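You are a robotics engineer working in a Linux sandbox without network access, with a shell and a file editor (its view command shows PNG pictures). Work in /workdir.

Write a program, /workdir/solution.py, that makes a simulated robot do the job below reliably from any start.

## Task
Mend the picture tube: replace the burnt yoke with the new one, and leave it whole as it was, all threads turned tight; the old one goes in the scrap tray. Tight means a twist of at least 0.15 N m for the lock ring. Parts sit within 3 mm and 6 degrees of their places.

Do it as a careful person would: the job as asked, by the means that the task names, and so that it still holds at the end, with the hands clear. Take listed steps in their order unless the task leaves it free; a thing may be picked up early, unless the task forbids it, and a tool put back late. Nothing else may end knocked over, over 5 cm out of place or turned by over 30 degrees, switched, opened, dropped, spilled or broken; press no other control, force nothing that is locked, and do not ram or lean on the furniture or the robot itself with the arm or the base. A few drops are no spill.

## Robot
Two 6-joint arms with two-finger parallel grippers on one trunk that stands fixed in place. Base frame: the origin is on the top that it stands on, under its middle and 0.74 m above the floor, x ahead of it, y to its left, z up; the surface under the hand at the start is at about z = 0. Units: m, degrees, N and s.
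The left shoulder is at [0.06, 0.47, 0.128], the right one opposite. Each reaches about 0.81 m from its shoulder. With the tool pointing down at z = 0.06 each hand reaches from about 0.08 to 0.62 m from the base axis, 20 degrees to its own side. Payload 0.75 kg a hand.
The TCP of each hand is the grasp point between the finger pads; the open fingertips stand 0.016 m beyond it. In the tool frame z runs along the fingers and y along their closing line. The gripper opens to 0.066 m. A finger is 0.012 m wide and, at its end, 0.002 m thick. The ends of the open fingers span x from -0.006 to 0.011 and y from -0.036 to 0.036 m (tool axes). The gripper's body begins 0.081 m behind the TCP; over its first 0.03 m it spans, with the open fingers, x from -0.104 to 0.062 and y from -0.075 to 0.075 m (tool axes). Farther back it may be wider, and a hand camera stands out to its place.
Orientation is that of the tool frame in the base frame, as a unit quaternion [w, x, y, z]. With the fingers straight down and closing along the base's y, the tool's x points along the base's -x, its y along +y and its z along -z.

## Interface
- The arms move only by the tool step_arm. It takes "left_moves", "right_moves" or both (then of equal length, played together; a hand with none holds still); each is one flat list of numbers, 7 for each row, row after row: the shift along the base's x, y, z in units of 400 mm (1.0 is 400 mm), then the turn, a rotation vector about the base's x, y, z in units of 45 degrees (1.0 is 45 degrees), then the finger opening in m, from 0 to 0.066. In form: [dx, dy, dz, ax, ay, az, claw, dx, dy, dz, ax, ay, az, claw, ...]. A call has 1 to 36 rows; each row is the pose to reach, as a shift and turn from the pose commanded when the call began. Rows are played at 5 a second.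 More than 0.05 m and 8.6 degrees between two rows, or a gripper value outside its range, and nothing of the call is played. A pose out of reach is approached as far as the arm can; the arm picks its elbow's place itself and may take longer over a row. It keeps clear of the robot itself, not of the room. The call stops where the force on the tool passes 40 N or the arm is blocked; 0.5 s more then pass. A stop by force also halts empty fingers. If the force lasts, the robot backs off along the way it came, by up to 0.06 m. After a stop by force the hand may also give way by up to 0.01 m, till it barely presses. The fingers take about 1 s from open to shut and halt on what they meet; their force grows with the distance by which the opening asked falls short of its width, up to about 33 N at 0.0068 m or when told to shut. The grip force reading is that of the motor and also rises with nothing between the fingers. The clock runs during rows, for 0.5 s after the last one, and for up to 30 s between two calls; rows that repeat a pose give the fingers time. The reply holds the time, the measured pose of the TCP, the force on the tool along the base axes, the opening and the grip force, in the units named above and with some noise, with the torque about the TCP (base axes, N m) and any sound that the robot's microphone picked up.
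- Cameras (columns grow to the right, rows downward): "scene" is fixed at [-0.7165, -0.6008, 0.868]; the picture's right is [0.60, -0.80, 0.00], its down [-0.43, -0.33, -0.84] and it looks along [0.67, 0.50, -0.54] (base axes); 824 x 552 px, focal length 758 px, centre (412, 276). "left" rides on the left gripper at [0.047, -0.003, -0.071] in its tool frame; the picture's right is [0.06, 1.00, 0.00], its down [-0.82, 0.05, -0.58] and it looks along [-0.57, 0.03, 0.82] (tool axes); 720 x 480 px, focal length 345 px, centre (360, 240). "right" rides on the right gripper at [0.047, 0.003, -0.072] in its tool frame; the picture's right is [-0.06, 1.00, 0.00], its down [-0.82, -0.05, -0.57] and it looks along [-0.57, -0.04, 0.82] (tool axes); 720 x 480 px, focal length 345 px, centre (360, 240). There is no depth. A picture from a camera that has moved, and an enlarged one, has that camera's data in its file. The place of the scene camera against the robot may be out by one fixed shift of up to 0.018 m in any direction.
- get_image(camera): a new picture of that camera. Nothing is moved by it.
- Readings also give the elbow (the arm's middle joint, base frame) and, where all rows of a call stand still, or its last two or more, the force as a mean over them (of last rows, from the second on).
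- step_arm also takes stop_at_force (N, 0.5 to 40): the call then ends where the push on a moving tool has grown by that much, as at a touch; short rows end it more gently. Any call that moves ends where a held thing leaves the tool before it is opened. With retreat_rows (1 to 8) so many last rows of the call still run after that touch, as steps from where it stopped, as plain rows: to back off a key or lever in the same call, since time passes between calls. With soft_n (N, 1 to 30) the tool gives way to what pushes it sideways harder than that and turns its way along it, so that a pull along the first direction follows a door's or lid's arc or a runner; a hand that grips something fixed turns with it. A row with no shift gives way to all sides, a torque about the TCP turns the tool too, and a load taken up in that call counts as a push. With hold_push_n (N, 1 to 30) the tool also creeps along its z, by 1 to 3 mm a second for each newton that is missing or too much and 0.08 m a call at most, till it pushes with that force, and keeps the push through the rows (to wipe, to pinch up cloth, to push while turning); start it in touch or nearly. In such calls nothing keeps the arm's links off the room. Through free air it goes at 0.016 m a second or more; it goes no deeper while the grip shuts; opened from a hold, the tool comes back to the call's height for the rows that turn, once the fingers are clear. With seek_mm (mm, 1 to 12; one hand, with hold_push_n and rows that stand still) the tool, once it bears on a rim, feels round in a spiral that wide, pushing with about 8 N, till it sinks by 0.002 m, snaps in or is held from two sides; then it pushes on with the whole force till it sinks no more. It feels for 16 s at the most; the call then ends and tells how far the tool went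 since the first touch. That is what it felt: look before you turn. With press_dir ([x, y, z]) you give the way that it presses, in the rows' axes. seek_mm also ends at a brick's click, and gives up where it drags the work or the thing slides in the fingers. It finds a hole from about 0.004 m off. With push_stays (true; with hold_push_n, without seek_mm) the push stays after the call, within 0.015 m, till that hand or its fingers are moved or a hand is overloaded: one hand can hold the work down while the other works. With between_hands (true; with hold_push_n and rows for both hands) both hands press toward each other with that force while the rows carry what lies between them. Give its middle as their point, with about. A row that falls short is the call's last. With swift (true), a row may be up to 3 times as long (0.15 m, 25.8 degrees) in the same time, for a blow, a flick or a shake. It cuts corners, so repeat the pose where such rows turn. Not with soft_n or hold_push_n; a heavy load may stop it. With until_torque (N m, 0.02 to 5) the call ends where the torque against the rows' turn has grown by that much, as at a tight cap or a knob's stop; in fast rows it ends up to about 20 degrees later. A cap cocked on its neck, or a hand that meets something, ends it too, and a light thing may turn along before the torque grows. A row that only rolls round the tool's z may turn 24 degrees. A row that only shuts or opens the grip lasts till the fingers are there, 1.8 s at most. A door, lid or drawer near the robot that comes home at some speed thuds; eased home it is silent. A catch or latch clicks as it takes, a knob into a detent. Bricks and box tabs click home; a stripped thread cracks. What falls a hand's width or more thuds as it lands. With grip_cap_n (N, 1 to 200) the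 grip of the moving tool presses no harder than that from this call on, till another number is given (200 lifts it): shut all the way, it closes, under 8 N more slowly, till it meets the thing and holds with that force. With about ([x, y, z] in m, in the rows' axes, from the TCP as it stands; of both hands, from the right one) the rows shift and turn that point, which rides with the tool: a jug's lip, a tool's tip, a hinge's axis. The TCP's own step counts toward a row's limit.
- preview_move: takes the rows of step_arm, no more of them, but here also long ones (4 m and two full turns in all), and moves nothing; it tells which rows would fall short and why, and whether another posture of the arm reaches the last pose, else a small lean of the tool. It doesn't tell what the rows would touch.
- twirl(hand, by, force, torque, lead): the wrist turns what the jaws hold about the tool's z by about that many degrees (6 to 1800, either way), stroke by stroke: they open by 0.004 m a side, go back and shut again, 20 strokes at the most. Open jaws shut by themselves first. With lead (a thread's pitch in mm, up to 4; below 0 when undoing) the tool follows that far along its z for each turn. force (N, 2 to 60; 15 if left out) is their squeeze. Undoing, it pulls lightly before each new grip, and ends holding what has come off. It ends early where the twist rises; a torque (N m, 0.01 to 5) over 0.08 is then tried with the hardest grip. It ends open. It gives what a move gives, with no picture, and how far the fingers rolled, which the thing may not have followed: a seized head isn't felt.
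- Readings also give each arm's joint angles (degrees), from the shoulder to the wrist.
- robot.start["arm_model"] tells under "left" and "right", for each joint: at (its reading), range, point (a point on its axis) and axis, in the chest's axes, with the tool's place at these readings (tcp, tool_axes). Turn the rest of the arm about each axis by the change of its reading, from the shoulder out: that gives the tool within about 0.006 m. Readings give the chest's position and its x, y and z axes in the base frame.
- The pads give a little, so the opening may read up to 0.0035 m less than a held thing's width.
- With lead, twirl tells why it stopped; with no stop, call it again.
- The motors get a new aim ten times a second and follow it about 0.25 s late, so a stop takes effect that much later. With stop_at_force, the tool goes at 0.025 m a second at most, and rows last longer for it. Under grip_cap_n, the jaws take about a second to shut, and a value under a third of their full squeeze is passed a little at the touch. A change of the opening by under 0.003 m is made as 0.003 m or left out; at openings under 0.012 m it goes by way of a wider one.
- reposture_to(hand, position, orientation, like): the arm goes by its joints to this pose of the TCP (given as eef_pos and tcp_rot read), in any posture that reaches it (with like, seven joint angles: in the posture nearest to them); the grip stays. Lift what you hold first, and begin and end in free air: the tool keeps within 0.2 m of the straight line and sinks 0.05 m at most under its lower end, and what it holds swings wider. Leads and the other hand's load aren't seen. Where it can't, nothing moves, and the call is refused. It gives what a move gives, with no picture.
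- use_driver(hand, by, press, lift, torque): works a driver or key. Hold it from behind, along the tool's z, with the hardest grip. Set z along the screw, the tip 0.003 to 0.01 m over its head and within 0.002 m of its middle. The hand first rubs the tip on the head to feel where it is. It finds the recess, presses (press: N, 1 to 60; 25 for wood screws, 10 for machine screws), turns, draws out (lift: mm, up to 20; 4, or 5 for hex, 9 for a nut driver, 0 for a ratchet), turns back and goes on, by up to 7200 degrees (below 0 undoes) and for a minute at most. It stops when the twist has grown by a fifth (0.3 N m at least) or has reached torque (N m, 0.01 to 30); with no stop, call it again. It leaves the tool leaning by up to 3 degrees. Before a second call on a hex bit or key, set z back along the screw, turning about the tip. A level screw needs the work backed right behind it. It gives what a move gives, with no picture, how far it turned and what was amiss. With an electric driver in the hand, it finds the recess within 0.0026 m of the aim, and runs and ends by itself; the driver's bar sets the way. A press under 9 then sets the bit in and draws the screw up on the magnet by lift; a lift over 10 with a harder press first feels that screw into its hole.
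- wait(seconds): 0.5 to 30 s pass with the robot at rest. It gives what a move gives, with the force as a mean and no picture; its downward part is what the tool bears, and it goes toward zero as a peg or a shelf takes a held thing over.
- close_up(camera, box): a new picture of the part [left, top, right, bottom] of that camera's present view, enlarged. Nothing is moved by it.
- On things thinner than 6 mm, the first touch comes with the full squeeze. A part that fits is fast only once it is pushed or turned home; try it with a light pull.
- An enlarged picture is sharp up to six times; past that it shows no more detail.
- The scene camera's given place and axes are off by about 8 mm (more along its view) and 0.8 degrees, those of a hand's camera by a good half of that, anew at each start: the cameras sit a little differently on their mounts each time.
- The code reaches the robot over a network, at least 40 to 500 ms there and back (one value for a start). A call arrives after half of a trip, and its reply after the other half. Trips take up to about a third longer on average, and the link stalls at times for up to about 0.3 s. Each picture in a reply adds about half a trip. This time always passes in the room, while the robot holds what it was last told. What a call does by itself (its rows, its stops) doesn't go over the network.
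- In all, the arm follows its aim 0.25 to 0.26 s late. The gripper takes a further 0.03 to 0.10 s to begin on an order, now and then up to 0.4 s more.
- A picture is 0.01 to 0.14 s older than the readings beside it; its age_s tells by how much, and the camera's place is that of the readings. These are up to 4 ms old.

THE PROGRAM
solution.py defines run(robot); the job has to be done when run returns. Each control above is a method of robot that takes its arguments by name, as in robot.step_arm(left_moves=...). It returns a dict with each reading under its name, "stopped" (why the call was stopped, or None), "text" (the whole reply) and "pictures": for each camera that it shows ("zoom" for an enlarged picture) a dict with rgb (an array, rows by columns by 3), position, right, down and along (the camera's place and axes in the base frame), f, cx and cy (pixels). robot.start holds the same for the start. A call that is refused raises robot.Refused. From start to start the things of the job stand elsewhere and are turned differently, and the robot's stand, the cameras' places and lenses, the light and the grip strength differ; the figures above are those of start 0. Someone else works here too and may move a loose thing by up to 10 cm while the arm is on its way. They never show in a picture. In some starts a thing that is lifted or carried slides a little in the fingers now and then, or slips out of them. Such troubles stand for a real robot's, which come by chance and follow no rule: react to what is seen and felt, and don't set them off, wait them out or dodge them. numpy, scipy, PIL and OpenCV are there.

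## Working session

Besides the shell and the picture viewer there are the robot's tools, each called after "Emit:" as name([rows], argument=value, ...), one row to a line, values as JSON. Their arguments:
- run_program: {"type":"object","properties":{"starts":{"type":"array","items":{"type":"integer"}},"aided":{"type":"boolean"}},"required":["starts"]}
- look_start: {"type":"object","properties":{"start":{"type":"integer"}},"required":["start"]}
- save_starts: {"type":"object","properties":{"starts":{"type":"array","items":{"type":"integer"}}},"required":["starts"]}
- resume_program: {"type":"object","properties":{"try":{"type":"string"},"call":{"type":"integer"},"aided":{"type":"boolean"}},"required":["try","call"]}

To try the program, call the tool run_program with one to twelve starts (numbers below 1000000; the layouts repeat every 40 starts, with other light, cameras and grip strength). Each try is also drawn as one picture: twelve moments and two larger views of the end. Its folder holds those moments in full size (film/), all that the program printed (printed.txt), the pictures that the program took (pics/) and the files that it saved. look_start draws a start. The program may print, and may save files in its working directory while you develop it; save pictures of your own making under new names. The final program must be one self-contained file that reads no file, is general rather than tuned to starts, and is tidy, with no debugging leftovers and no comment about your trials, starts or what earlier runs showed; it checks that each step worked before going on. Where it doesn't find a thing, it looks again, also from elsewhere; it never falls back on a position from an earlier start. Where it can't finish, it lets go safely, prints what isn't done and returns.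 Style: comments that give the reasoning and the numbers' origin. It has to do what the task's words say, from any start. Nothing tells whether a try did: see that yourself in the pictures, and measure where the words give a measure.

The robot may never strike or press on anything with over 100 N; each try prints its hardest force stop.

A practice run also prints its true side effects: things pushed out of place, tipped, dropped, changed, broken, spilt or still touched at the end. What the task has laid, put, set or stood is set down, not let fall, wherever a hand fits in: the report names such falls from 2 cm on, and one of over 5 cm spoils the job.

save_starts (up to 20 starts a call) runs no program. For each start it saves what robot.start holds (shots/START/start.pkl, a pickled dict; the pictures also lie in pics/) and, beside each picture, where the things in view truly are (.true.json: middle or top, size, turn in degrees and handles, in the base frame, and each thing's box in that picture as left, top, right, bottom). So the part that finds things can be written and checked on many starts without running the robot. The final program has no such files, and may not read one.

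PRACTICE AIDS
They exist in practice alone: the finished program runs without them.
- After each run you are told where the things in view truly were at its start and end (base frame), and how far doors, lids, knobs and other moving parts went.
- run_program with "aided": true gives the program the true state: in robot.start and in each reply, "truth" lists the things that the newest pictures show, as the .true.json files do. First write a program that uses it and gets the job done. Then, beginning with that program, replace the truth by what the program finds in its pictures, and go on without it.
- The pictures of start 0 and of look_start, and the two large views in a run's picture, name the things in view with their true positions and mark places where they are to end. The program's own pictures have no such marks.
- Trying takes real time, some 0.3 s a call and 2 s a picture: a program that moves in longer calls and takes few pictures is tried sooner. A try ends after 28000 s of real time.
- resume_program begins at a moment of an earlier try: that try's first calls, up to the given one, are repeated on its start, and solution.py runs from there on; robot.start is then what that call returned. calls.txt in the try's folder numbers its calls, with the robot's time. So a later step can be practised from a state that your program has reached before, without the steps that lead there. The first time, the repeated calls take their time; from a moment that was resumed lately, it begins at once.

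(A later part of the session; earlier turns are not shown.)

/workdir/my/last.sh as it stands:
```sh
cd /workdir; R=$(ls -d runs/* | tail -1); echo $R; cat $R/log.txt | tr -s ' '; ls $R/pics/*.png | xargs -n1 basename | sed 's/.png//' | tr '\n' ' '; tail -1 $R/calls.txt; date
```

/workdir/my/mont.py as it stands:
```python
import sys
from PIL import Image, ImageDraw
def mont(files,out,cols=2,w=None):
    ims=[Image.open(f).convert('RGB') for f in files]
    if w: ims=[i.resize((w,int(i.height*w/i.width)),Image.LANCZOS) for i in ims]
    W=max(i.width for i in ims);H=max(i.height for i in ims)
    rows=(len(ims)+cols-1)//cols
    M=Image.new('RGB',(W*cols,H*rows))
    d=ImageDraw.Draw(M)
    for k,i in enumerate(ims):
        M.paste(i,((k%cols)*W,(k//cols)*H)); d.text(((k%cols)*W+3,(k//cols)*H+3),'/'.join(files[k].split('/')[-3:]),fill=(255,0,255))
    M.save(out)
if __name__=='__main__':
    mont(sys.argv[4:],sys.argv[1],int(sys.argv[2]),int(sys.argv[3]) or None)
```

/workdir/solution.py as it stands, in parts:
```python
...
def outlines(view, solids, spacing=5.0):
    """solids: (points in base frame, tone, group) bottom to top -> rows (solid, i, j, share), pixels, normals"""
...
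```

View /workdir/my/a.png

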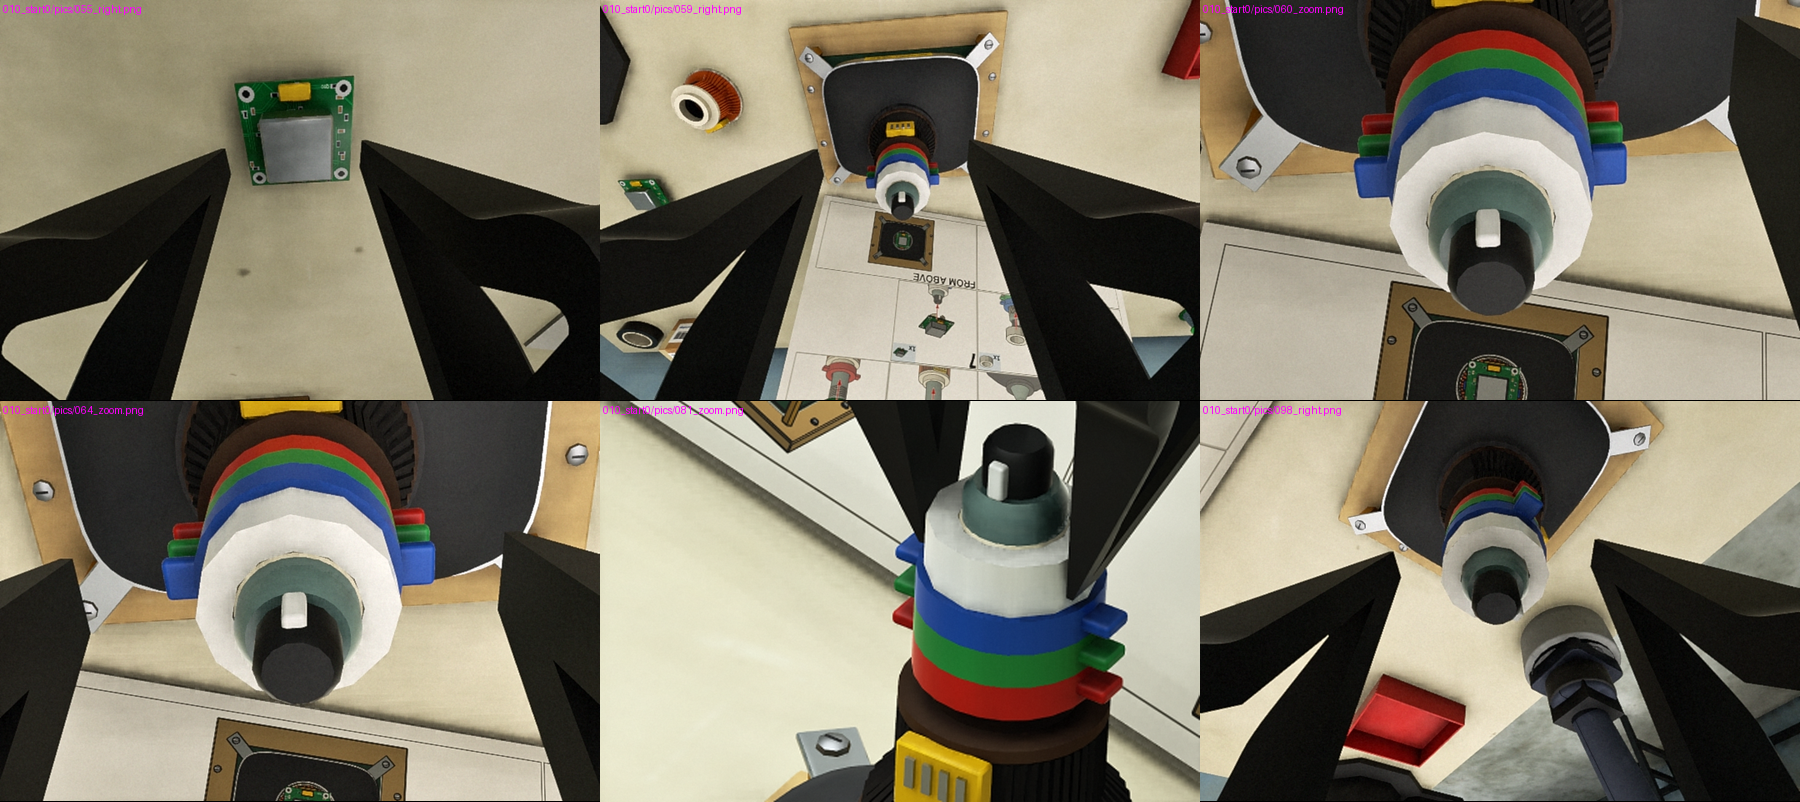

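View /workdir/my/b.png

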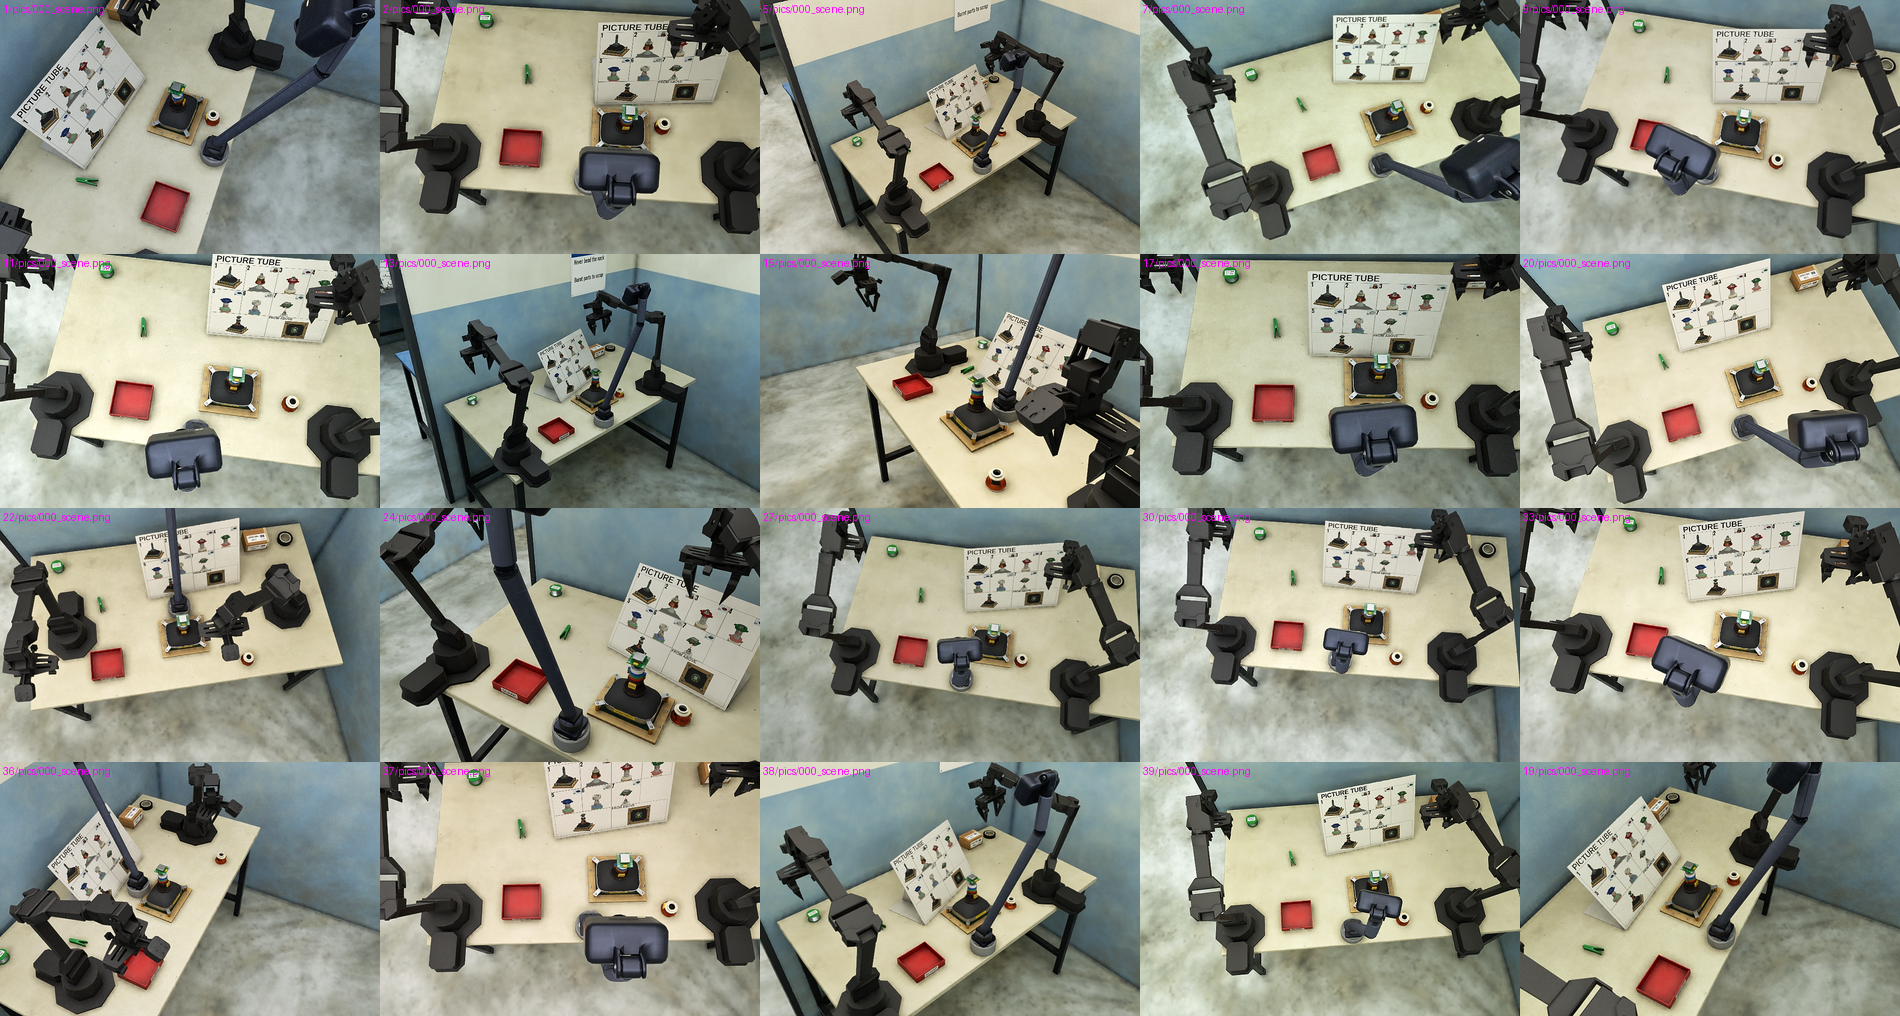

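```bash
cd /workdir && mkdir -p src && cat > src/p1_geom.py <<'E'
import cv2
import numpy as np
from scipy.optimize import least_squares
from scipy.spatial.transform import Rotation

MM = 0.001
inv, norm = np.linalg.inv, np.linalg.norm


class Trouble(Exception):
    """The job cannot go on."""


# ---------------------------------------------------------------- geometry

def turn(vector_deg):
    return Rotation.from_rotvec(vector_deg, degrees=True).as_matrix()


def turn_of(R):
    return Rotation.from_matrix(R).as_rotvec(degrees=True)


def frame(p=(0, 0, 0), R=np.eye(3)):
    T = np.eye(4)
    T[:3, :3], T[:3, 3] = R, p
    return T


def upright(p=(0, 0, 0), yaw=0):
    return frame(p, turn([0, 0, yaw]))


def raised(T, mm):
    return frame([0, 0, mm * MM]) @ T


def about(point, R):
    return frame(point - R @ point, R)


def apply(T, points):
    return np.asarray(points) @ T[:3, :3].T + T[:3, 3]


def yaw_of(T):
    return np.degrees(np.arctan2(T[1, 0] - T[0, 1], T[0, 0] + T[1, 1]))


def tilt_of(T):
    return np.degrees(np.arccos(np.clip(T[2, 2], -1, 1)))


def wrap(deg, period=360):
    return (deg + period / 2) % period - period / 2


def gap(A, B):
    """Shift (m) and turn (degrees) that lead from pose B to pose A."""
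    return np.r_[A[:3, 3] - B[:3, 3], turn_of(A[:3, :3] @ B[:3, :3].T)]


def disc(radius, z, sides=48):
    a = np.arange(sides) * 2 * np.pi / sides
    return np.column_stack([radius * np.cos(a), radius * np.sin(a), np.full(sides, z)]) * MM


def drum(radius, z0, z1, top_radius=None, sides=48):
    return np.vstack([disc(radius, z0, sides), disc(top_radius or radius, z1, sides)])


def box(x0, x1, y0, y1, z0, z1):
    return np.array([[x, y, z] for x in (x0, x1) for y in (y0, y1) for z in (z0, z1)]) * MM


def screen_outline(a, b, power, z):
    """A superellipse, the shape of the tube's rim."""
    unit = disc(1, 0, 64)[:, :2] / MM
    unit /= np.sum(np.abs(unit) ** power, axis=1, keepdims=True) ** (1 / power)
    return np.column_stack([unit * [a, b], np.full(len(unit), z)]) * MM


def placed(model, T):
    return [(apply(T, points), tone) for points, tone in model]

E
cat > src/p3_vis.py <<'E'

# ---------------------------------------------------------------- seeing

# How much a colour is of a tone, from the logarithms of red, green and blue, so that the light's
# strength drops out. Each is scaled to grow by about 1 across a clear edge of that tone.
TONES = {
    'red': lambda r, g, b: (r - np.maximum(g, b)) / 0.4,
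    'green': lambda r, g, b: (g - np.maximum(r, b)) / 0.2,
    'blue': lambda r, g, b: (b - np.maximum(r, g)) / 0.3,
    'yellow': lambda r, g, b: (np.minimum(r, g) - b + g / 2) / 0.5,
    'copper': lambda r, g, b: (r - g) / 0.3,
    'wood': lambda r, g, b: (r - b) / 0.15,
    'grey': lambda r, g, b: (b - r) / 0.08,
    'light': lambda r, g, b: (r + g + b) / 3 / 0.3,
    'dark': lambda r, g, b: -(r + g + b) / 3 / 0.4,
}


def tone_of(rgb, tone):
    return TONES[tone](*np.moveaxis(np.log(rgb + 10), -1, 0))


class View:
    """A picture, the pose of its camera, and the solids (fingers, a held part) that hide some of it."""

    def __init__(self, picture, pose, cover=()):
        self.rgb = cv2.GaussianBlur(picture['rgb'].astype(np.float32), (0, 0), 0.8)
        self.pose, self.cover = pose, list(cover)
        self.f = picture['f']
        self.centre = np.array([picture['cx'], picture['cy']]) - 0.5
        self.size = np.array(self.rgb.shape[1::-1])

    def project(self, points, pose=None):
        pose = self.pose if pose is None else pose
        q = (np.asarray(points) - pose[:3, 3]) @ pose[:3, :3]
        return self.f * q[..., :2] / np.maximum(q[..., 2:], 0.005) + self.centre

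    def on_level(self, pixel, z):
        ray = self.pose[:3, :3] @ np.r_[(pixel - self.centre) / self.f, 1]
        return self.pose[:3, 3] + ray * (z - self.pose[2, 3]) / min(ray[2], -0.01)

    def inside(self, pixels):
        return np.all((pixels > 4) & (pixels < self.size - 5), axis=-1)

    def pick(self, image, pixels):
        ij = np.clip(np.round(pixels), 0, self.size - 1).astype(int)
        return image[ij[..., 1], ij[..., 0]]

    def silhouette(self, solids, margin=0, mask=None):
        mask = np.zeros(self.size[::-1], np.uint8) if mask is None else mask
        for points in solids:
            hull = cv2.convexHull(np.round(np.clip(self.project(points), -5000, 5000)).astype(np.int32))
            cv2.fillConvexPoly(mask, hull, 1)
            if margin:
                cv2.polylines(mask, [hull], True, 1, 2 * margin + 1)
        return mask


def outline(view, model, T):
    """Points on the visible outlines of a model's solids: (solid's number, model points, normals in the picture)."""
    hidden = view.silhouette(view.cover, 2)
    solids = placed(model, T)
    for k in reversed(range(len(model))):
        points, tone = model[k]
        if tone:
            pixels = view.project(solids[k][0])
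            a = cv2.convexHull(pixels.astype(np.float32), returnPoints=False)[:, 0]
            b = np.roll(a, -1)
            side = pixels[b] - pixels[a]
            length = norm(side, axis=1) + 1e-9
            ends = np.cumsum(length)
            along = np.arange(1, ends[-1], np.clip(ends[-1] / 60, 2, 6))
            e = np.searchsorted(ends, along)
            share = 1 - (ends[e] - along) / length[e]
            P = points[a[e]] + (points[b[e]] - points[a[e]]) * share[:, None]
            N = np.column_stack([side[e, 1], -side[e, 0]]) / length[e, None]
            at = view.project(apply(T, P))
            # There is no edge where a solid lies in front of another of its own tone.
            alike = view.silhouette([p for p, t in solids[:k] if t == tone != 'any'])
            seen = view.inside(at) & (view.pick(hidden, at) == 0) & (view.pick(alike, at + 1.5 * N) == 0)
            if seen.any():
                yield k, P[seen], N[seen]
        view.silhouette([solids[k][0]], 2, hidden)


def find_edges(view, pixels, normals, tone, reach):
    """Along each normal, the nearest clear edge that has the tone on its inner side: (offsets, clearness)."""
    s = np.arange(-np.ceil(reach) - 3, np.ceil(reach) + 4)
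    grid = (pixels[:, None] + normals[:, None] * s[:, None]).astype(np.float32)
    rgb = cv2.remap(view.rgb, grid[..., 0], grid[..., 1], cv2.INTER_LINEAR, borderMode=cv2.BORDER_REPLICATE)
    slope = norm(rgb[:, 2:] - rgb[:, :-2], axis=2) / 2
    mid = slope[:, 1:-1]
    clear = (mid >= slope[:, :-2]) * (mid >= slope[:, 2:]) * mid / (mid + 3)
    if tone != 'any':
        value = tone_of(rgb, tone)
        clear *= np.clip(value[:, :-4] - value[:, 4:], 0, 1)
    best = np.argmax(clear * np.exp(-0.5 * (s[2:-2] / (1.2 * reach)) ** 2), axis=1)
    rows = np.arange(len(best))
    before, top, after = (slope[rows, best + k] for k in range(3))
    between = np.clip(0.5 * (before - after) / np.minimum(before - 2 * top + after, -1e-6), -0.5, 0.5)
    return s[2:-2][best] + between, clear[rows, best]


class Match:
    """A model fitted to a view's edges, starting at pose T, which is trusted to sd_mm and sd_deg.

    The search narrows through the given reaches (pixels). The result is the pose, and the outline
    points that found their edge.
    """

    def __init__(self, view, model, T, sd_mm, sd_deg, reaches=(10, 6, 4, 2.5), pivot=None):
        self.view, self.pose, self.share, self.hits = view, T, 0.0, np.zeros(len(model), int)
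        self.tried = np.zeros(len(model), int)
        prior = 1 / np.r_[np.broadcast_to(sd_mm, 3) * MM, np.broadcast_to(sd_deg, 3)] ** 2
        pivot = T[:3, 3] if pivot is None else pivot
        x = np.zeros(6)

        def moved(x):
            return frame(x[:3]) @ about(pivot, turn(x[3:])) @ T

        for reach in reaches:
            found = []
            for k, P, N in outline(view, model, moved(x)):
                at = view.project(apply(moved(x), P))
                offset, clear = find_edges(view, at, N, model[k][1], reach)
                found.append((np.full(len(P), k), P, N, at + N * offset[:, None], clear))
            if not found:
                return
            solid, self.points, self.normals, self.edges, clear = map(np.concatenate, zip(*found))
            for scale in (reach / 2, reach / 3, reach / 4):
                r = self.misses(moved(x))
                J = np.column_stack([(self.misses(moved(x + d)) - r) / 1e-5 for d in np.eye(6) * 1e-5])
                w = clear * (clear > 0.2) / (1 + (r / scale) ** 2) ** 2 / max(2.0, scale) ** 2
                x -= np.linalg.solve(J.T @ (J * w[:, None]) + np.diag(prior), J.T @ (w * r) + prior * x)
        self.pose = moved(x)
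        good = (np.abs(self.misses(self.pose)) < 1.5) & (clear > 0.3)
        self.points, self.normals, self.edges = self.points[good], self.normals[good], self.edges[good]
        self.share = good.mean()
        self.tried = np.bincount(solid, minlength=len(model))
        self.hits = np.bincount(solid[good], minlength=len(model))

    def misses(self, T, camera=None):
        return np.sum((self.view.project(apply(T, self.points), camera) - self.edges) * self.normals, axis=1)

E
cat > src/p4_arm.py <<'E'

# ---------------------------------------------------------------- the arms

DOWN = frame(R=np.diag([-1.0, 1.0, -1.0]))  # the tool with its fingers straight down
TIPS = 16 * MM                              # the fingertips stand this far beyond the TCP
WIDE_OPEN = 0.066
JOINTS = [0, 1, 3, 4, 5, 6]                 # the third of the seven listed joints does not move

# A finger, in mm from its inner face in the tool frame: the tip that stands out in the hand's picture,
# the part that adjoins it, and a generous hull of the whole.
FINGER_TIP = [[8.15, 0, 15.8], [8.15, 1.5, 15.8], [-1.8, 0, 15.8], [14.2, 15.1, -14.55], [-12.6, 2.9, -14.55]]
FINGER_ROOT = [[14.2, 15.1, -14.55], [-12.6, 2.9, -14.55], [12.2, 13, -11.5], [-11.6, 2.9, -11.5],
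               [-12.6, 2.9, -25], [14.2, 15.1, -25]]
FINGER = [[8.2, 0, 16], [8.2, 2, 16], [-1.8, 0, 16], [17, 22, -30], [-22, 4, -45], [20, 3, -30],
          [20, 40, -50], [-20, 30, -50]]


def both_fingers(shape, opening):
    return [(np.array(shape) * MM + [0, opening / 2, 0]) * [1, side, 1] for side in (-1, 1)]


def pose_of_camera(picture):
    axes = np.column_stack([picture['right'], picture['down'], picture['along']])
    return frame(picture['position'], Rotation.from_matrix(axes).as_matrix())


class Arm:
    """One arm. Poses given to it and told by it are true ones: the readings corrected by `calibrate`."""

    def __init__(self, robot, side):
        self.robot, self.side = robot, side
        model = robot.start['arm_model'][side]
        chest = frame(robot.start['chest position'], np.transpose(robot.start['chest axes']))
        self.points = apply(chest, np.array(model['point'])[JOINTS])
        axes = np.array(model['axis'])[JOINTS] @ chest[:3, :3].T
        self.axes = axes / norm(axes, axis=1, keepdims=True)
        self.zero = np.array(model['at'])[JOINTS]
        self.limits = np.array(model['range'])[JOINTS].T
        self.tool = chest @ frame(model['tcp'], Rotation.from_matrix(np.transpose(model['tool_axes'])).as_matrix())
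        self.shoulder = self.points[1]
        self.offsets, self.shift = np.zeros(6), np.zeros(3)
        # Friction keeps a joint this many degrees behind its aim, when it has moved up or down.
        # These are first guesses; `go` learns them anew all the time.
        self.lag_up = np.array([0.15, 0.4, 0.6, -0.1, -0.2, 0.35])
        self.lag_down = np.array([-0.15, -1.2, -0.4, -0.4, -0.9, -0.2])
        self.read(robot.start)
        self.aim = self.tcp
        self.claw = WIDE_OPEN
        self.home = self.joints
        self.mount = inv(self.tcp) @ pose_of_camera(robot.start['pictures'][side])

    def read(self, reply):
        w, x, y, z = reply[self.side + '_tcp_rot']
        self.tcp = frame(reply[self.side + '_eef_pos'], Rotation.from_quat([x, y, z, w]).as_matrix())
        # The pose is read more finely than the joint angles are.
        self.joints = np.array(reply[self.side + '_joint angles'])[JOINTS]
        self.joints = self.inverse(self.tcp, self.joints, steps=2)
        self.force = np.array(reply[self.side + '_force'])
        self.torque = np.array(reply[self.side + '_torque'])
        self.opening = reply[self.side + '_gripper_width']
        self.stopped, self.text = reply['stopped'], reply['text']

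    def forward(self, joints):
        """The tool's pose as the readings have it, and its change per degree of each joint."""
        T, axes, points = np.eye(4), [], []
        for point, axis, R in zip(self.points, self.axes, turn(self.axes * (joints - self.zero)[:, None])):
            axes.append(T[:3, :3] @ axis)
            points.append(apply(T, point))
            T = T @ about(point, R)
        T = T @ self.tool
        return T, np.hstack([np.radians(np.cross(axes, T[:3, 3] - points)), axes]).T

    def inverse(self, T, joints, steps=25):
        for _ in range(steps):
            now, J = self.forward(joints)
            step = np.linalg.lstsq(J, gap(T, now), rcond=1e-5)[0]
            joints = joints + step / max(1, np.abs(step[:5]).max() / 15)
            if np.abs(step).max() < 1e-3:
                break
        return joints

    def pose_at(self, joints):
        return frame(self.shift) @ self.forward(joints + self.offsets)[0]

    @property
    def pose(self):
        return self.pose_at(self.joints)

    def posture(self, T):
        """The joint readings for a true pose, or None if it is out of reach or within 4 degrees of a joint's end."""
        joints = self.inverse(frame(-self.shift) @ T, self.joints + self.offsets) - self.offsets
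        joints[5] = wrap(joints[5])
        within = np.all((joints > self.limits[0] + 4) & (joints < self.limits[1] - 4))
        return joints if within and norm(gap(T, self.pose_at(joints))) < 1e-3 else None

    def play(self, aims, **options):
        """Send commanded poses as rows, as many calls as it takes, until done or stopped."""
        for first in range(0, len(aims), 36):
            rows = [np.r_[gap(T, self.aim) / [0.4, 0.4, 0.4, 45, 45, 45], self.claw] for T in aims[first:first + 36]]
            self.read(self.robot.step_arm(**{self.side + '_moves': np.ravel(rows).tolist()}, **options))
            if self.stopped:
                self.aim = self.tcp  # a stop makes the measured pose the commanded one
                return
            self.aim = aims[first + len(rows) - 1]

    def follow(self, postures, learn=True, **options):
        """Lead the joints through these postures, each aimed ahead by what friction holds it back."""
        lag = self.inverse(self.aim, self.joints) - self.joints
        aims, way, mark = [], np.zeros(6), self.joints
        for joints in postures:
            moving = np.abs(joints - mark) > 0.04
            way = np.where(moving, np.sign(joints - mark), way)
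            mark = np.where(moving, joints, mark)
            lag = np.select([way > 0, way < 0], [self.lag_up, self.lag_down], lag)
            aims.append(self.forward(joints + lag)[0])
        self.play(aims + aims[-1:], **options)
        if learn and not self.stopped:
            seen = postures[-1] + lag - self.joints
            self.lag_up = np.where(way > 0, np.clip(seen, -0.8, 2), self.lag_up)
            self.lag_down = np.where(way < 0, np.clip(seen, -2.5, 0.8), self.lag_down)

    def line(self, T, step_mm=15, **options):
        """Move in a straight line, by step_mm a row."""
        start = self.pose
        way = gap(T, start)
        rows = int(max(norm(way[:3]) / (step_mm * MM), norm(way[3:]) / min(5, step_mm))) + 1
        postures, joints = [], self.joints + self.offsets
        for share in np.arange(1, rows + 1) / rows:
            between = frame(start[:3, 3] + share * way[:3] - self.shift, turn(share * way[3:]) @ start[:3, :3])
            joints = self.inverse(between, joints)
            postures.append(joints - self.offsets)
        self.follow(postures, **options)

    def swing(self, goal):
        """Move through free air, evenly in the joints, so that the wrist never runs into its end."""
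        path = self.joints + np.linspace(0, 1, 11)[:, None] * (goal - self.joints)
        poses = [self.forward(joints)[0] for joints in path]
        steps = np.array([gap(B, A) for A, B in zip(poses, poses[1:])])
        # 22 mm and 6 degrees a row leave room for the lag within step_arm's limits of 50 mm and 8.6 degrees.
        rows = int(10 * max(norm(steps[:, :3], axis=1).max() / 0.022, norm(steps[:, 3:], axis=1).max() / 6)) + 1
        self.follow(self.joints + np.arange(1, rows + 1)[:, None] / rows * (goal - self.joints))

    def settle(self, T, within_mm=0.6, tries=5):
        """Correct the last millimetres, in free air. Tells whether the tool is then close."""
        for _ in range(tries):
            miss = gap(T, self.pose)
            if norm(miss[:3]) < within_mm * MM and norm(miss[3:]) < within_mm:
                break
            self.line(T, 3)
        return norm(gap(T, self.pose)[:3]) < (within_mm + 1.5) * MM

    def grip(self, opening):
        self.claw = float(opening)
        self.play([self.aim] * 3)

    def look(self):
        picture = self.robot.get_image(camera=self.side)['pictures'][self.side]
        return View(picture, self.pose @ self.mount, [apply(self.pose, f) for f in both_fingers(FINGER, self.opening)])

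    def find_fingers(self, view):
        """Correct the camera's place on the hand, which is some millimetres out, by the fingers' outlines."""
        tool = view.pose @ inv(self.mount)
        model = [(p, 'dark') for p in both_fingers(FINGER_TIP, self.opening)]
        model += [(p, None) for p in both_fingers(FINGER_ROOT, self.opening)]
        cover, view.cover = view.cover, []
        best = max((Match(view, model, tool @ frame(np.array([x, y, 0]) * MM), 5, 0.4, (25, 15, 8, 4, 2.5))
                    for x in (-7, 0, 7) for y in (-6, 0, 6)), key=lambda match: match.hits.sum())
        view.cover = cover
        if best.share > 0.85:
            self.mount = inv(best.pose) @ view.pose
        return best.share > 0.85

    def calibrate(self, sightings, tube, tube_is_known):
        """Find the joints' offsets from matches of the tube, which stands upright on the table (z = 0).

        Returns the tube's pose, which is found along with them unless the other arm has told it.
        """
        # What is to be expected: joint offsets (degrees), a shift (m), a turn of the camera about the
        # fingertips (degrees), and the error of the tube's place (m) and turn (degrees).
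        spread = np.r_[1.5, 0.6, 0.6, 3, 3, 3, [6 * MM] * 3, [0.3] * 3, np.array([0.05, 0.05, 10]) * (not tube_is_known)]
        mount = self.mount

        def adopt(x):
            self.offsets, self.shift, wobble, (dx, dy, yaw) = np.split(x * spread, [6, 9, 12])
            self.mount = about(np.array([0, 0, TIPS]), turn(wobble)) @ mount
            return upright([tube[0, 3] + dx, tube[1, 3] + dy, 0], yaw_of(tube) + yaw)

        def misses(x):
            T = adopt(x)
            return np.concatenate([match.misses(T, self.pose_at(joints) @ self.mount) / 2
                                   for joints, match in sightings] + [x])

        return adopt(least_squares(misses, np.zeros(len(spread)), loss='soft_l1').x)

E
cat > src/dev.py <<'E'

# ---- development wrapper
import pickle,time
np.set_printoptions(precision=2,suppress=True,linewidth=220)
LOG=open('log.txt','w'); PICS=[]; CALLS=[0]
def log(*x): print('[%d]'%CALLS[0],*x,file=LOG,flush=True)
def mmdeg(g): return np.r_[g[:3]*1e3,g[3:]].round(1)
class Spy:
    def __init__(s,robot): s.r=robot; s.start=robot.start; s.Refused=robot.Refused; s.truth=robot.start.get('truth')
    def __getattr__(s,name):
        def f(**kw):
            CALLS[0]+=1
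            r=getattr(s.r,name)(**kw)
            if r.get('truth'): s.truth=r['truth']
            extra=[l for l in r['text'].split('\n') if l.strip() and not l.startswith(('left','right','chest','t:'))]
            if name not in('get_image','close_up') and extra: log('   >>',name,' | '.join(extra)[:300])
            return r
        return f
_look=Arm.look
def look(self,tag=''):
    v=_look(self); 
    PICS.append(dict(call=CALLS[0],tag=tag,side=self.side,pose=v.pose,tool=self.pose,cover=v.cover,f=v.f,opening=self.opening,truth=self.robot.truth,joints=self.joints)); return v
Arm.look=look
def tr(robot,name): 
    t=[t for t in robot.truth or [] if t['name']==name]
    return t[0] if t else None
E
cat > src/x1.py <<'E'
STAND=[(box(-100,100,-85.2,85.2,0,10),'wood')]+[(apply(upright([sx*.075,sy*.061,0],45*sx*sy),box(-12,12,-7,7,10,40)),None) for sx in (-1,1) for sy in (-1,1)]+[(np.vstack([screen_outline(71.25,56.2,5.26,42),disc(30,85)]),'dark')]
def up(m,z): return [(p+[0,0,z*MM],t) for p,t in m]
BOARD=[(drum(13,0,11),None),(box(-23,23,-23,23,11.4,13),'green'),(box(-5.8,5.8,-21.9,-16.3,13,16.2),'yellow'),(box(-13,13,-11,15,23.9,24),'light')]
BURNT=[(drum(28,0,4),None),(drum(21,0,38),None),(box(-10,10,-25.4,-20.7,20,35.5),'yellow')]
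def RING(c): return [(box(-25,25,-3.5,3.5,2,6),None),(drum(19.2,0,8),c)]
LOCK=[(drum(17.6,0,12,sides=12),'light')]
TUBE=STAND+up(BURNT,85)+up(RING('red'),129)+up(RING('green'),137)+up(RING('blue'),145)+up(LOCK,153)+[(drum(13,165,174),None)]+up(BOARD,174)
def hand(p,yaw): return upright(p,yaw)@DOWN
def main(robot):
    a=Arm(robot,'right'); t=tr(robot,'neck board'); y=tr(robot,'new yoke'); tube=upright([*t['centre'][:2],0],t['yaw']); c=tube[:3,3]
    r=robot.preview_move(right_moves=[0,0,0,0,0,0,.066]); log(r.keys(),r['text']); log('tcp',a.tcp[:3,3]*1e3,turn_of(a.tcp[:3,:3]@DOWN[:3,:3]))
    r=robot.preview_move(right_moves=[2,0,0,0,0,0,.066]); log(r['text'])
    log('fingers',a.find_fingers(a.look()),a.mount[:3,3]*1e3)
    S=[]
    for d,yaw in (((0,-.08,.33),90),((-.0,-.02,.25),0),((.03,-.12,.22),130),((0,-.03,.25),170)):
        a.swing(a.posture(hand(c+d,yaw))); v=a.look()
        m=max((Match(v,TUBE,about(v.pose[:3,3],turn(w))@tube,10,3,(24,16,10,6,4,2.5),pivot=v.pose[:3,3]) for w in [(0,0,0),(3,0,0),(-3,0,0),(0,3,0),(0,-3,0)]),key=lambda m:m.hits.sum())
        log('share',m.share,m.hits); S.append((a.joints,m)); t0=time.time(); mount=a.mount
        tb=a.calibrate(S,tube,False); log('offs',a.offsets,a.shift*1e3,mmdeg(gap(tb,tube)),'rms',[round(float(np.std(m.misses(tb,a.pose_at(j)@a.mount))),2) for j,m in S],time.time()-t0)
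        if len(S)<4: a.mount=mount
        tube=tb
    c=tube[:3,3]; rng=np.random.default_rng(1)
    def st(T):
        n=CALLS[0]; e=mmdeg(gap(T,a.pose)); a.settle(T); log('first',e,'after',CALLS[0]-n,mmdeg(gap(T,a.pose)))
    for i in range(6):
        T=hand(c+[0,-.01,.25]+rng.uniform(-1,1,3)*.008,90+rng.uniform(-20,20)); a.swing(a.posture(T)); st(T)
    v=a.look(); m=Match(v,TUBE,tube,3,.5,(6,4,2.5),pivot=c+[0,0,.17]); log('tube top seen',m.share,mmdeg(gap(raised(np.eye(4),0)@m.pose@frame([0,0,.18]),tube@frame([0,0,.18]))))
    log(a.lag_up,a.lag_down)
    # straightness of a descent beside the tube
    p=np.array([.33,-.56,.25]); a.swing(a.posture(hand(p,0))); st(hand(p,0))
    for z in (.24,.22,.2,.18,.15,.12,.15,.18,.25):
        T=hand([*p[:2],z],0); a.line(T,4); log('z',z,mmdeg(gap(T,a.pose)),a.force)
    # wobble of a spin
    a.swing(a.posture(hand(p,130))); T0=a.pose
    for k in range(4):
        A=a.aim; a.play([A@upright(yaw=d) for d in (20,40,60,60)]); g=gap(a.pose@upright(yaw=-60*(k+1)),T0); log('spin',mmdeg(g),a.torque)
    a.play([raised(a.aim,-3*k) for k in range(1,8)],stop_at_force=0.5); log('stopped',a.stopped)
    a.swing(a.posture(hand(p,130))); T0=a.pose
    for k in range(4):
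        A=a.aim; a.play([A@upright(yaw=d) for d in (20,40,60,60)]); g=gap(a.pose@upright(yaw=-60*(k+1)),T0); log('spin',mmdeg(g),a.torque)
    # the new yoke from all sides
    yc=np.array([*y['centre'][:2],0])
    for yaw,back,z in ((0,0,.10),(90,0,.085),(-90,0.0,.10),(60,.06,.09),(0,-.03,.09),(-40,-.05,.09)):
        T=upright(yc+[0,0,z],yaw)@frame([-back,0,0])@DOWN
        a.line(raised(a.pose,max(0,.16-a.pose[2,3])*1e3)); q=a.posture(raised(T,70))
        if q is None: log('no',yaw); continue
        a.swing(q); a.line(T); a.look('yoke')
    a.line(raised(a.pose,150))
def run(robot):
    try: main(Spy(robot))
    finally: pickle.dump(PICS,open('L.pkl','wb'))
E
cat src/p1_geom.py src/p3_vis.py src/p4_arm.py src/dev.py src/x1.py > solution.py; python3 -c "
import ast;ast.parse(open('solution.py').read())"; python3 - <<'E'
import json
for s in range(40):
    t={t['name']:t for t in json.load(open(f'/workdir/shots/{s}/pics/000_scene.true.json'))['things']}
    y=t.get('new yoke'); l=t.get('leaflet')
    print(s,y and y['centre'][:2],y and y['yaw'],l and (l['centre'][:2],l['yaw']),end=' | ')
E
```

```text
0 [0.143, -0.3] 108.0 ([0.423, -0.032], -105.0) | 1 [0.046, -0.125] 114.0 ([0.468, -0.013], -97.0) | 2 [0.2, -0.24] 168.0 ([0.382, -0.206], -85.0) | 3 [0.159, -0.234] -56.0 ([0.419, -0.2], -95.0) | 4 [0.145, -0.262] 113.0 ([0.438, -0.148], -110.0) | 5 [0.132, -0.274] 35.0 ([0.412, -0.183], -81.0) | 6 [0.138, -0.267] -99.0 ([0.384, -0.158], -95.0) | 7 [0.18, -0.288] -119.0 ([0.459, -0.164], -108.0) | 8 [0.175, -0.284] -18.0 ([0.415, -0.037], -86.0) | 9 [0.087, -0.249] 49.0 ([0.416, -0.16], -79.0) | 10 [0.155, -0.236] -69.0 ([0.393, -0.196], -101.0) | 11 [0.149, -0.305] 13.0 ([0.479, -0.196], -87.0) | 12 [0.032, -0.265] -19.0 ([0.437, -0.051], -71.0) | 13 [0.121, -0.246]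 -111.0 ([0.418, -0.121], -74.0) | 14 [0.2, -0.257] -2.0 ([0.465, -0.133], -73.0) | 15 [0.227, 0.232] -47.0 None | 16 [0.127, -0.343] 41.0 ([0.394, -0.062], -101.0) | 17 [0.103, -0.281] 82.0 ([0.358, -0.093], -91.0) | 18 [0.179, -0.297] 109.0 ([0.374, -0.105], -85.0) | 19 [0.067, -0.261] -46.0 ([0.42, -0.08], -88.0) | 20 [0.094, -0.318] -43.0 None | 21 [0.098, -0.244] -7.0 ([0.465, -0.157], -109.0) | 22 [0.273, 0.251] -129.0 None | 23 [0.15, -0.331] 93.0 ([0.463, -0.183], -88.0) | 24 [0.202, -0.231] 28.0 ([0.425, -0.147], -102.0) | 25 [0.096, -0.308] -161.0 ([0.508, -0.184], -79.0) | 26 [0.113, -0.296] -80.0 ([0.396, -0.131], -96.0) | 27 [0.121, -0.24] 14.0 ([0.46, -0.155], -77.0) | 28 [0.048, -0.306] 58.0 ([0.425, -0.024], -88.0) | 29 [0.126, -0.282] -80.0 ([0.434, -0.152], -82.0) | 30 [0.028, -0.234] 62.0 ([0.437, -0.109], -92.0) | 31 [0.162, -0.332] 12.0 ([0.459, -0.119], -88.0) | 32 [0.113, -0.251] 54.0 ([0.48, -0.09], -90.0) | 33 [0.085, -0.328] 164.0 ([0.431, -0.06], -73.0) | 34 [0.179, -0.286] 61.0 ([0.42, -0.017], -99.0) | 35 [0.117, -0.27] 119.0 ([0.437, -0.135], -69.0) | 36 [0.257, 0.324] 144.0 None | 37 [0.056, -0.272] 162.0 ([0.453, -0.078], -81.0) | 38 [0.089, -0.264] 99.0 ([0.393, -0.077], -73.0) | 39 [0.035, -0.219] 120.0 ([0.498, -0.115], -82.0) | 
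```

Emit:
run_program(starts=[4], aided=true)

```text
start 4: the program ran to its end; ended at 164 s after 90 calls; force stops 0; side effects: none; picture: runs/015_start4/film.png
truly, at the start (base frame, m): new yoke middle [0.145, -0.262, 0.022], turned 113.0 degrees; red magnet ring middle [0.17, -0.1, 0.133], turned -90.0 degrees; green magnet ring middle [0.17, -0.1, 0.141], turned -90.0 degrees; blue magnet ring middle [0.17, -0.1, 0.149], turned -90.0 degrees; lock ring middle [0.17, -0.1, 0.159], turned -90.0 degrees; neck board middle [0.17, -0.1, 0.186], turned -90.0 degrees; burnt yoke middle [0.17, -0.1, 0.107], turned -90.0 degrees; scrap top [0.09, 0.23, 0.004], turned -90.0 degrees; leaflet middle [0.438, -0.148, 0.133], turned -110.0 degrees; green peg middle [0.37, 0.24, 0.008], turned -169.0 degrees; wire reel middle [0.585, 0.42, 0.015], turned -86.0 degrees
truly, at the end (base frame, m): new yoke middle [0.145, -0.262, 0.022], turned 113.0 degrees; red magnet ring middle [0.17, -0.1, 0.133], turned -90.0 degrees; green magnet ring middle [0.17, -0.1, 0.141], turned -90.0 degrees; blue magnet ring middle [0.17, -0.1, 0.149], turned -90.0 degrees; lock ring middle [0.17, -0.1, 0.159], turned -90.0 degrees; neck board middle [0.17, -0.1, 0.186], turned -90.0 degrees; burnt yoke middle [0.17, -0.1, 0.107], turned -90.0 degrees; scrap top [0.09, 0.23, 0.004], turned -90.0 degrees; leaflet middle [0.438, -0.148, 0.133], turned -110.0 degrees; green peg middle [0.37, 0.24, 0.008], turned -169.0 degrees; wire reel middle [0.585, 0.42, 0.015], turned -86.0 degrees
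```

```bash
bash /workdir/my/last.sh
```

```text
runs/015_start4
[1] >> preview_move every row is in reach
[1] dict_keys(['stopped', 'text', 'every row is in reach', 'truth', 'pictures']) every row is in reach
[1] tcp [ 291. -301. 371.4] [-0.34 0.46 0. ]
[2] right hand would fall short: row 1 (row 1: joint 5 at its end (1 is at the shoulder); short by 0.675 m and 0.0 degrees; no clear posture reaches the last pose from here)
[3] fingers True [ 41.81 4.62 -69.91]
[5] share 0.9124579124579124 [70 0 0 0 0 64 0 0 19 0 0 0 3 0 9 17 0 0 28 20 41]
[5] offs [-0.11 -0.07 -0.07 4.55 -1.63 0.23] [ 0.09 -0.09 0.21] [-6.1 6.5 0. 0. 0. 2.7] rms [0.43] 0.14319634437561035
[7] share 0.9785932721712538 [64 0 0 0 0 35 0 0 55 0 0 0 0 0 3 0 0 0 69 55 39]
[7] offs [ 0.07 -0.25 -0.13 4.38 -1.81 2.61] [-0.04 -0. -0.89] [ 2.6 0.2 0. 0. 0. -2.3] rms [0.43, 0.41] 0.3588831424713135
[9] share 0.8 [77 0 0 0 0 40 0 0 19 0 19 0 21 0 26 26 0 0 39 18 31]
[9] offs [-0.01 -0.16 0.25 4.23 -2.23 1.79] [-0.01 -0. 1.51] [0.8 0.1 0. 0. 0. 0.8] rms [0.5, 0.43, 0.49] 0.32179808616638184
[11] share 0.9488188976377953 [55 0 0 0 0 59 0 0 3 0 10 0 8 0 12 0 0 0 41 23 30]
[11] offs [-0.01 -0.21 0.26 4.32 -2.23 1.6 ] [0.01 0. 1.15] [-0.6 -0.1 0. 0. 0. 0.2] rms [0.49, 0.45, 0.52, 0.56] 0.5806624889373779
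[17] first [ 0.9 -0.6 0.7 -0.4 -0.1 -0.5] after 5 [ 0.1 0.1 -0.5 -0.2 -0.1 0.2]
[23] first [-0.6 -1.4 -2.6 -1. 0.6 0. ] after 5 [ 0.7 1.1 2.6 0.3 -0.1 0.1]
[28] first [ 1.9 -0.3 0.1 -0.1 -0.1 0. ] after 4 [ 0.1 -0.1 -0.3 0.1 -0.2 -0.1]
[34] first [-0.5 2.8 1.1 0.3 -0.2 0.4] after 5 [ 0.8 -1.1 -0.3 -0.1 -0.1 -0.4]
[36] first [ 0.4 -0. -1. -0.1 0.2 -0.5] after 1 [-0.1 -0.2 0.4 0.1 0.1 0.1]
[39] first [ 0.1 -0.9 -0.1 -0. -0.3 0.2] after 2 [ 0. 0.1 0.5 0.2 -0.1 -0.2]
[40] tube top seen 0.9041095890410958 [-0.2 0.1 -0.7 -0.3 0. 0.1]
[40] [ 0.34 0.11 0.23 -0.8 -0.12 0.48] [ 0.15 -1.48 -0.37 -0.94 -0.34 0.11]
[44] first [ 2.2 2.2 -2.9 0.4 0.6 0.1] after 3 [-0.2 0.1 -0.4 0.1 0.1 0. ]
[45] z 0.24 [-0.3 -0.5 -0.2 -0. -0.2 -0.5] [0.3 0. 3. ]
[46] z 0.22 [ 0.7 0.6 -0.6 -0.1 -0.1 -0.1] [ 5.1 -1.9 3.5]
[47] z 0.2 [ 0.2 0.3 1. 0.2 -0.3 0.3] [-0.4 -1.1 1.7]
[48] z 0.18 [ 0.3 0.1 -0. 0.2 0.3 -0.2] [ 0.8 -0.3 3. ]
[49] z 0.15 [-0.4 -0.6 -0.6 -0.1 -0. -0.5] [-0.6 0.3 3.4]
[50] z 0.12 [ 0.9 -0.2 0.3 -0.1 -0.1 0.1] [ 0.2 -0.8 3.4]
[51] z 0.15 [ 0.1 -0. 0.7 -0.1 -0. 0.1] [-0.8 -0.4 -4. ]
[52] z 0.18 [ 0.7 0.1 0.5 0. -0.2 0.3] [-0.1 0.2 -4. ]
[53] z 0.25 [-1.4 -0.2 1.8 -0.2 -0.1 -0.3] [-3.6 0.2 -4.2]
[55] spin [ 0.8 0.1 -0.1 0.4 -0.3 0.4] [0.05 0.2 0. ]
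[56] spin [ 2. 0.4 0.1 0.5 -1.2 0.5] [0.06 0.08 0.01]
[57] spin [ 1.6 -0.4 -0.3 -0.3 -1.3 0.6] [0.06 0.2 0.01]
[58] spin [ 1.1 0.2 -0. -1.2 -1.2 0.7] [ 0.02 -0.13 0. ]
[59] >> step_arm stopped in row 2 (right hand): the force on the tool changed by as much as was asked; the commanded pose now lies on the row's line, as far along as the tool got
[59] stopped stopped in row 2 (right hand): the force on the tool changed by as much as was asked; the commanded pose now lies on the row's line, as far along as the tool got
[62] spin [-0.8 1.2 0.5 1.1 0.2 0.5] [-0.07 -0.2 0.04]
[63] spin [-0.7 1.4 0.5 2. -0.1 0.4] [ 0.03 0.17 -0.02]
[64] spin [ 2.1 0.7 -0.8 2. -1. 0.5] [ 0.09 0.19 -0.02]
[65] spin [ 2.8 -0.4 -3.2 1.1 -1.2 0.2] [ 0.1 0.15 -0.02]
000_left 000_right 000_scene 003_right 005_right 008_right 011_right 013_right 048_right 086_right 091_right 096_right 101_right 106_right 110_right 90 164.5 s step_arm
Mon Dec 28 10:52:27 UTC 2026
```

```bash
cd /workdir && cat > src/x2.py <<'E'
def hand(p,yaw): return upright(p,yaw)@DOWN
def main(robot):
    a=Arm(robot,'right'); c=np.array([.17,-.1,0]); rng=np.random.default_rng(1)
    def spins():
        T0=a.pose
        for k in range(5):
            A=a.aim; a.play([A@upright(yaw=d) for d in (20,40,60,60)]); g=gap(a.pose@upright(yaw=-60*(k+1)),T0); log('spin',mmdeg(g),a.torque,'aim-tcp',mmdeg(gap(a.aim,a.tcp)))
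    T=hand([.17,-.11,.27],220); a.swing(a.posture(T))
    x,y,z,w=Rotation.from_matrix(T[:3,:3]).as_quat()
    a.read(robot.reposture_to(hand='right',position=T[:3,3].tolist(),orientation=[w,x,y,z])); a.aim=T; log('repost',mmdeg(gap(T,a.tcp)))
    spins()
    A=a.aim; a.play([A@upright(yaw=-d) for d in range(20,301,20)],until_torque=0.02); log(a.stopped)
    a.swing(a.posture(T)); spins()
    for i in range(6):
        T=hand(c+[0,-.01,.25]+rng.uniform(-1,1,3)*.008,90+rng.uniform(-20,20)); g=a.posture(T); a.swing(g)
        for k in range(4):
            q0=a.joints; a.line(T,3); log(i,'want',(g-q0),'did',a.joints-q0,'lag',a.inverse(a.aim,a.joints)-a.joints,mmdeg(gap(T,a.pose)))
            if k==1:
                q0=a.joints; a.read(robot.wait(seconds=1)); log('  creep',a.joints-q0)
def run(robot):
    try: main(Spy(robot))
    finally: pickle.dump(PICS,open('L.pkl','wb'))
E
cat src/p1_geom.py src/p3_vis.py src/p4_arm.py src/dev.py src/x2.py > solution.py;  python3 my/mont.py my/a.png 3 640 runs/015_start4/pics/{086,091,096,101,106,110}_right.png
```

```text
(no output)
```

Emit:
run_program(starts=[4], aided=true)

```text
start 4: the program ran to its end; ended at 77 s after 51 calls; force stops 0; side effects: none; picture: runs/016_start4/film.png
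truly, at the start (base frame, m): new yoke middle [0.145, -0.262, 0.022], turned 113.0 degrees; red magnet ring middle [0.17, -0.1, 0.133], turned -90.0 degrees; green magnet ring middle [0.17, -0.1, 0.141], turned -90.0 degrees; blue magnet ring middle [0.17, -0.1, 0.149], turned -90.0 degrees; lock ring middle [0.17, -0.1, 0.159], turned -90.0 degrees; neck board middle [0.17, -0.1, 0.186], turned -90.0 degrees; burnt yoke middle [0.17, -0.1, 0.107], turned -90.0 degrees; scrap top [0.09, 0.23, 0.004], turned -90.0 degrees; leaflet middle [0.438, -0.148, 0.133], turned -110.0 degrees; green peg middle [0.37, 0.24, 0.008], turned -169.0 degrees; wire reel middle [0.585, 0.42, 0.015], turned -86.0 degrees
truly, at the end (base frame, m): new yoke middle [0.145, -0.262, 0.022], turned 113.0 degrees; red magnet ring middle [0.17, -0.1, 0.133], turned -90.0 degrees; green magnet ring middle [0.17, -0.1, 0.141], turned -90.0 degrees; blue magnet ring middle [0.17, -0.1, 0.149], turned -90.0 degrees; lock ring middle [0.17, -0.1, 0.159], turned -90.0 degrees; neck board middle [0.17, -0.1, 0.186], turned -90.0 degrees; burnt yoke middle [0.17, -0.1, 0.107], turned -90.0 degrees; scrap top [0.09, 0.23, 0.004], turned -90.0 degrees; leaflet middle [0.438, -0.148, 0.133], turned -110.0 degrees; green peg middle [0.37, 0.24, 0.008], turned -169.0 degrees; wire reel middle [0.585, 0.42, 0.015], turned -86.0 degrees; scrap tray middle [0.09, 0.23, 0.015], turned -90.0 degrees
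```

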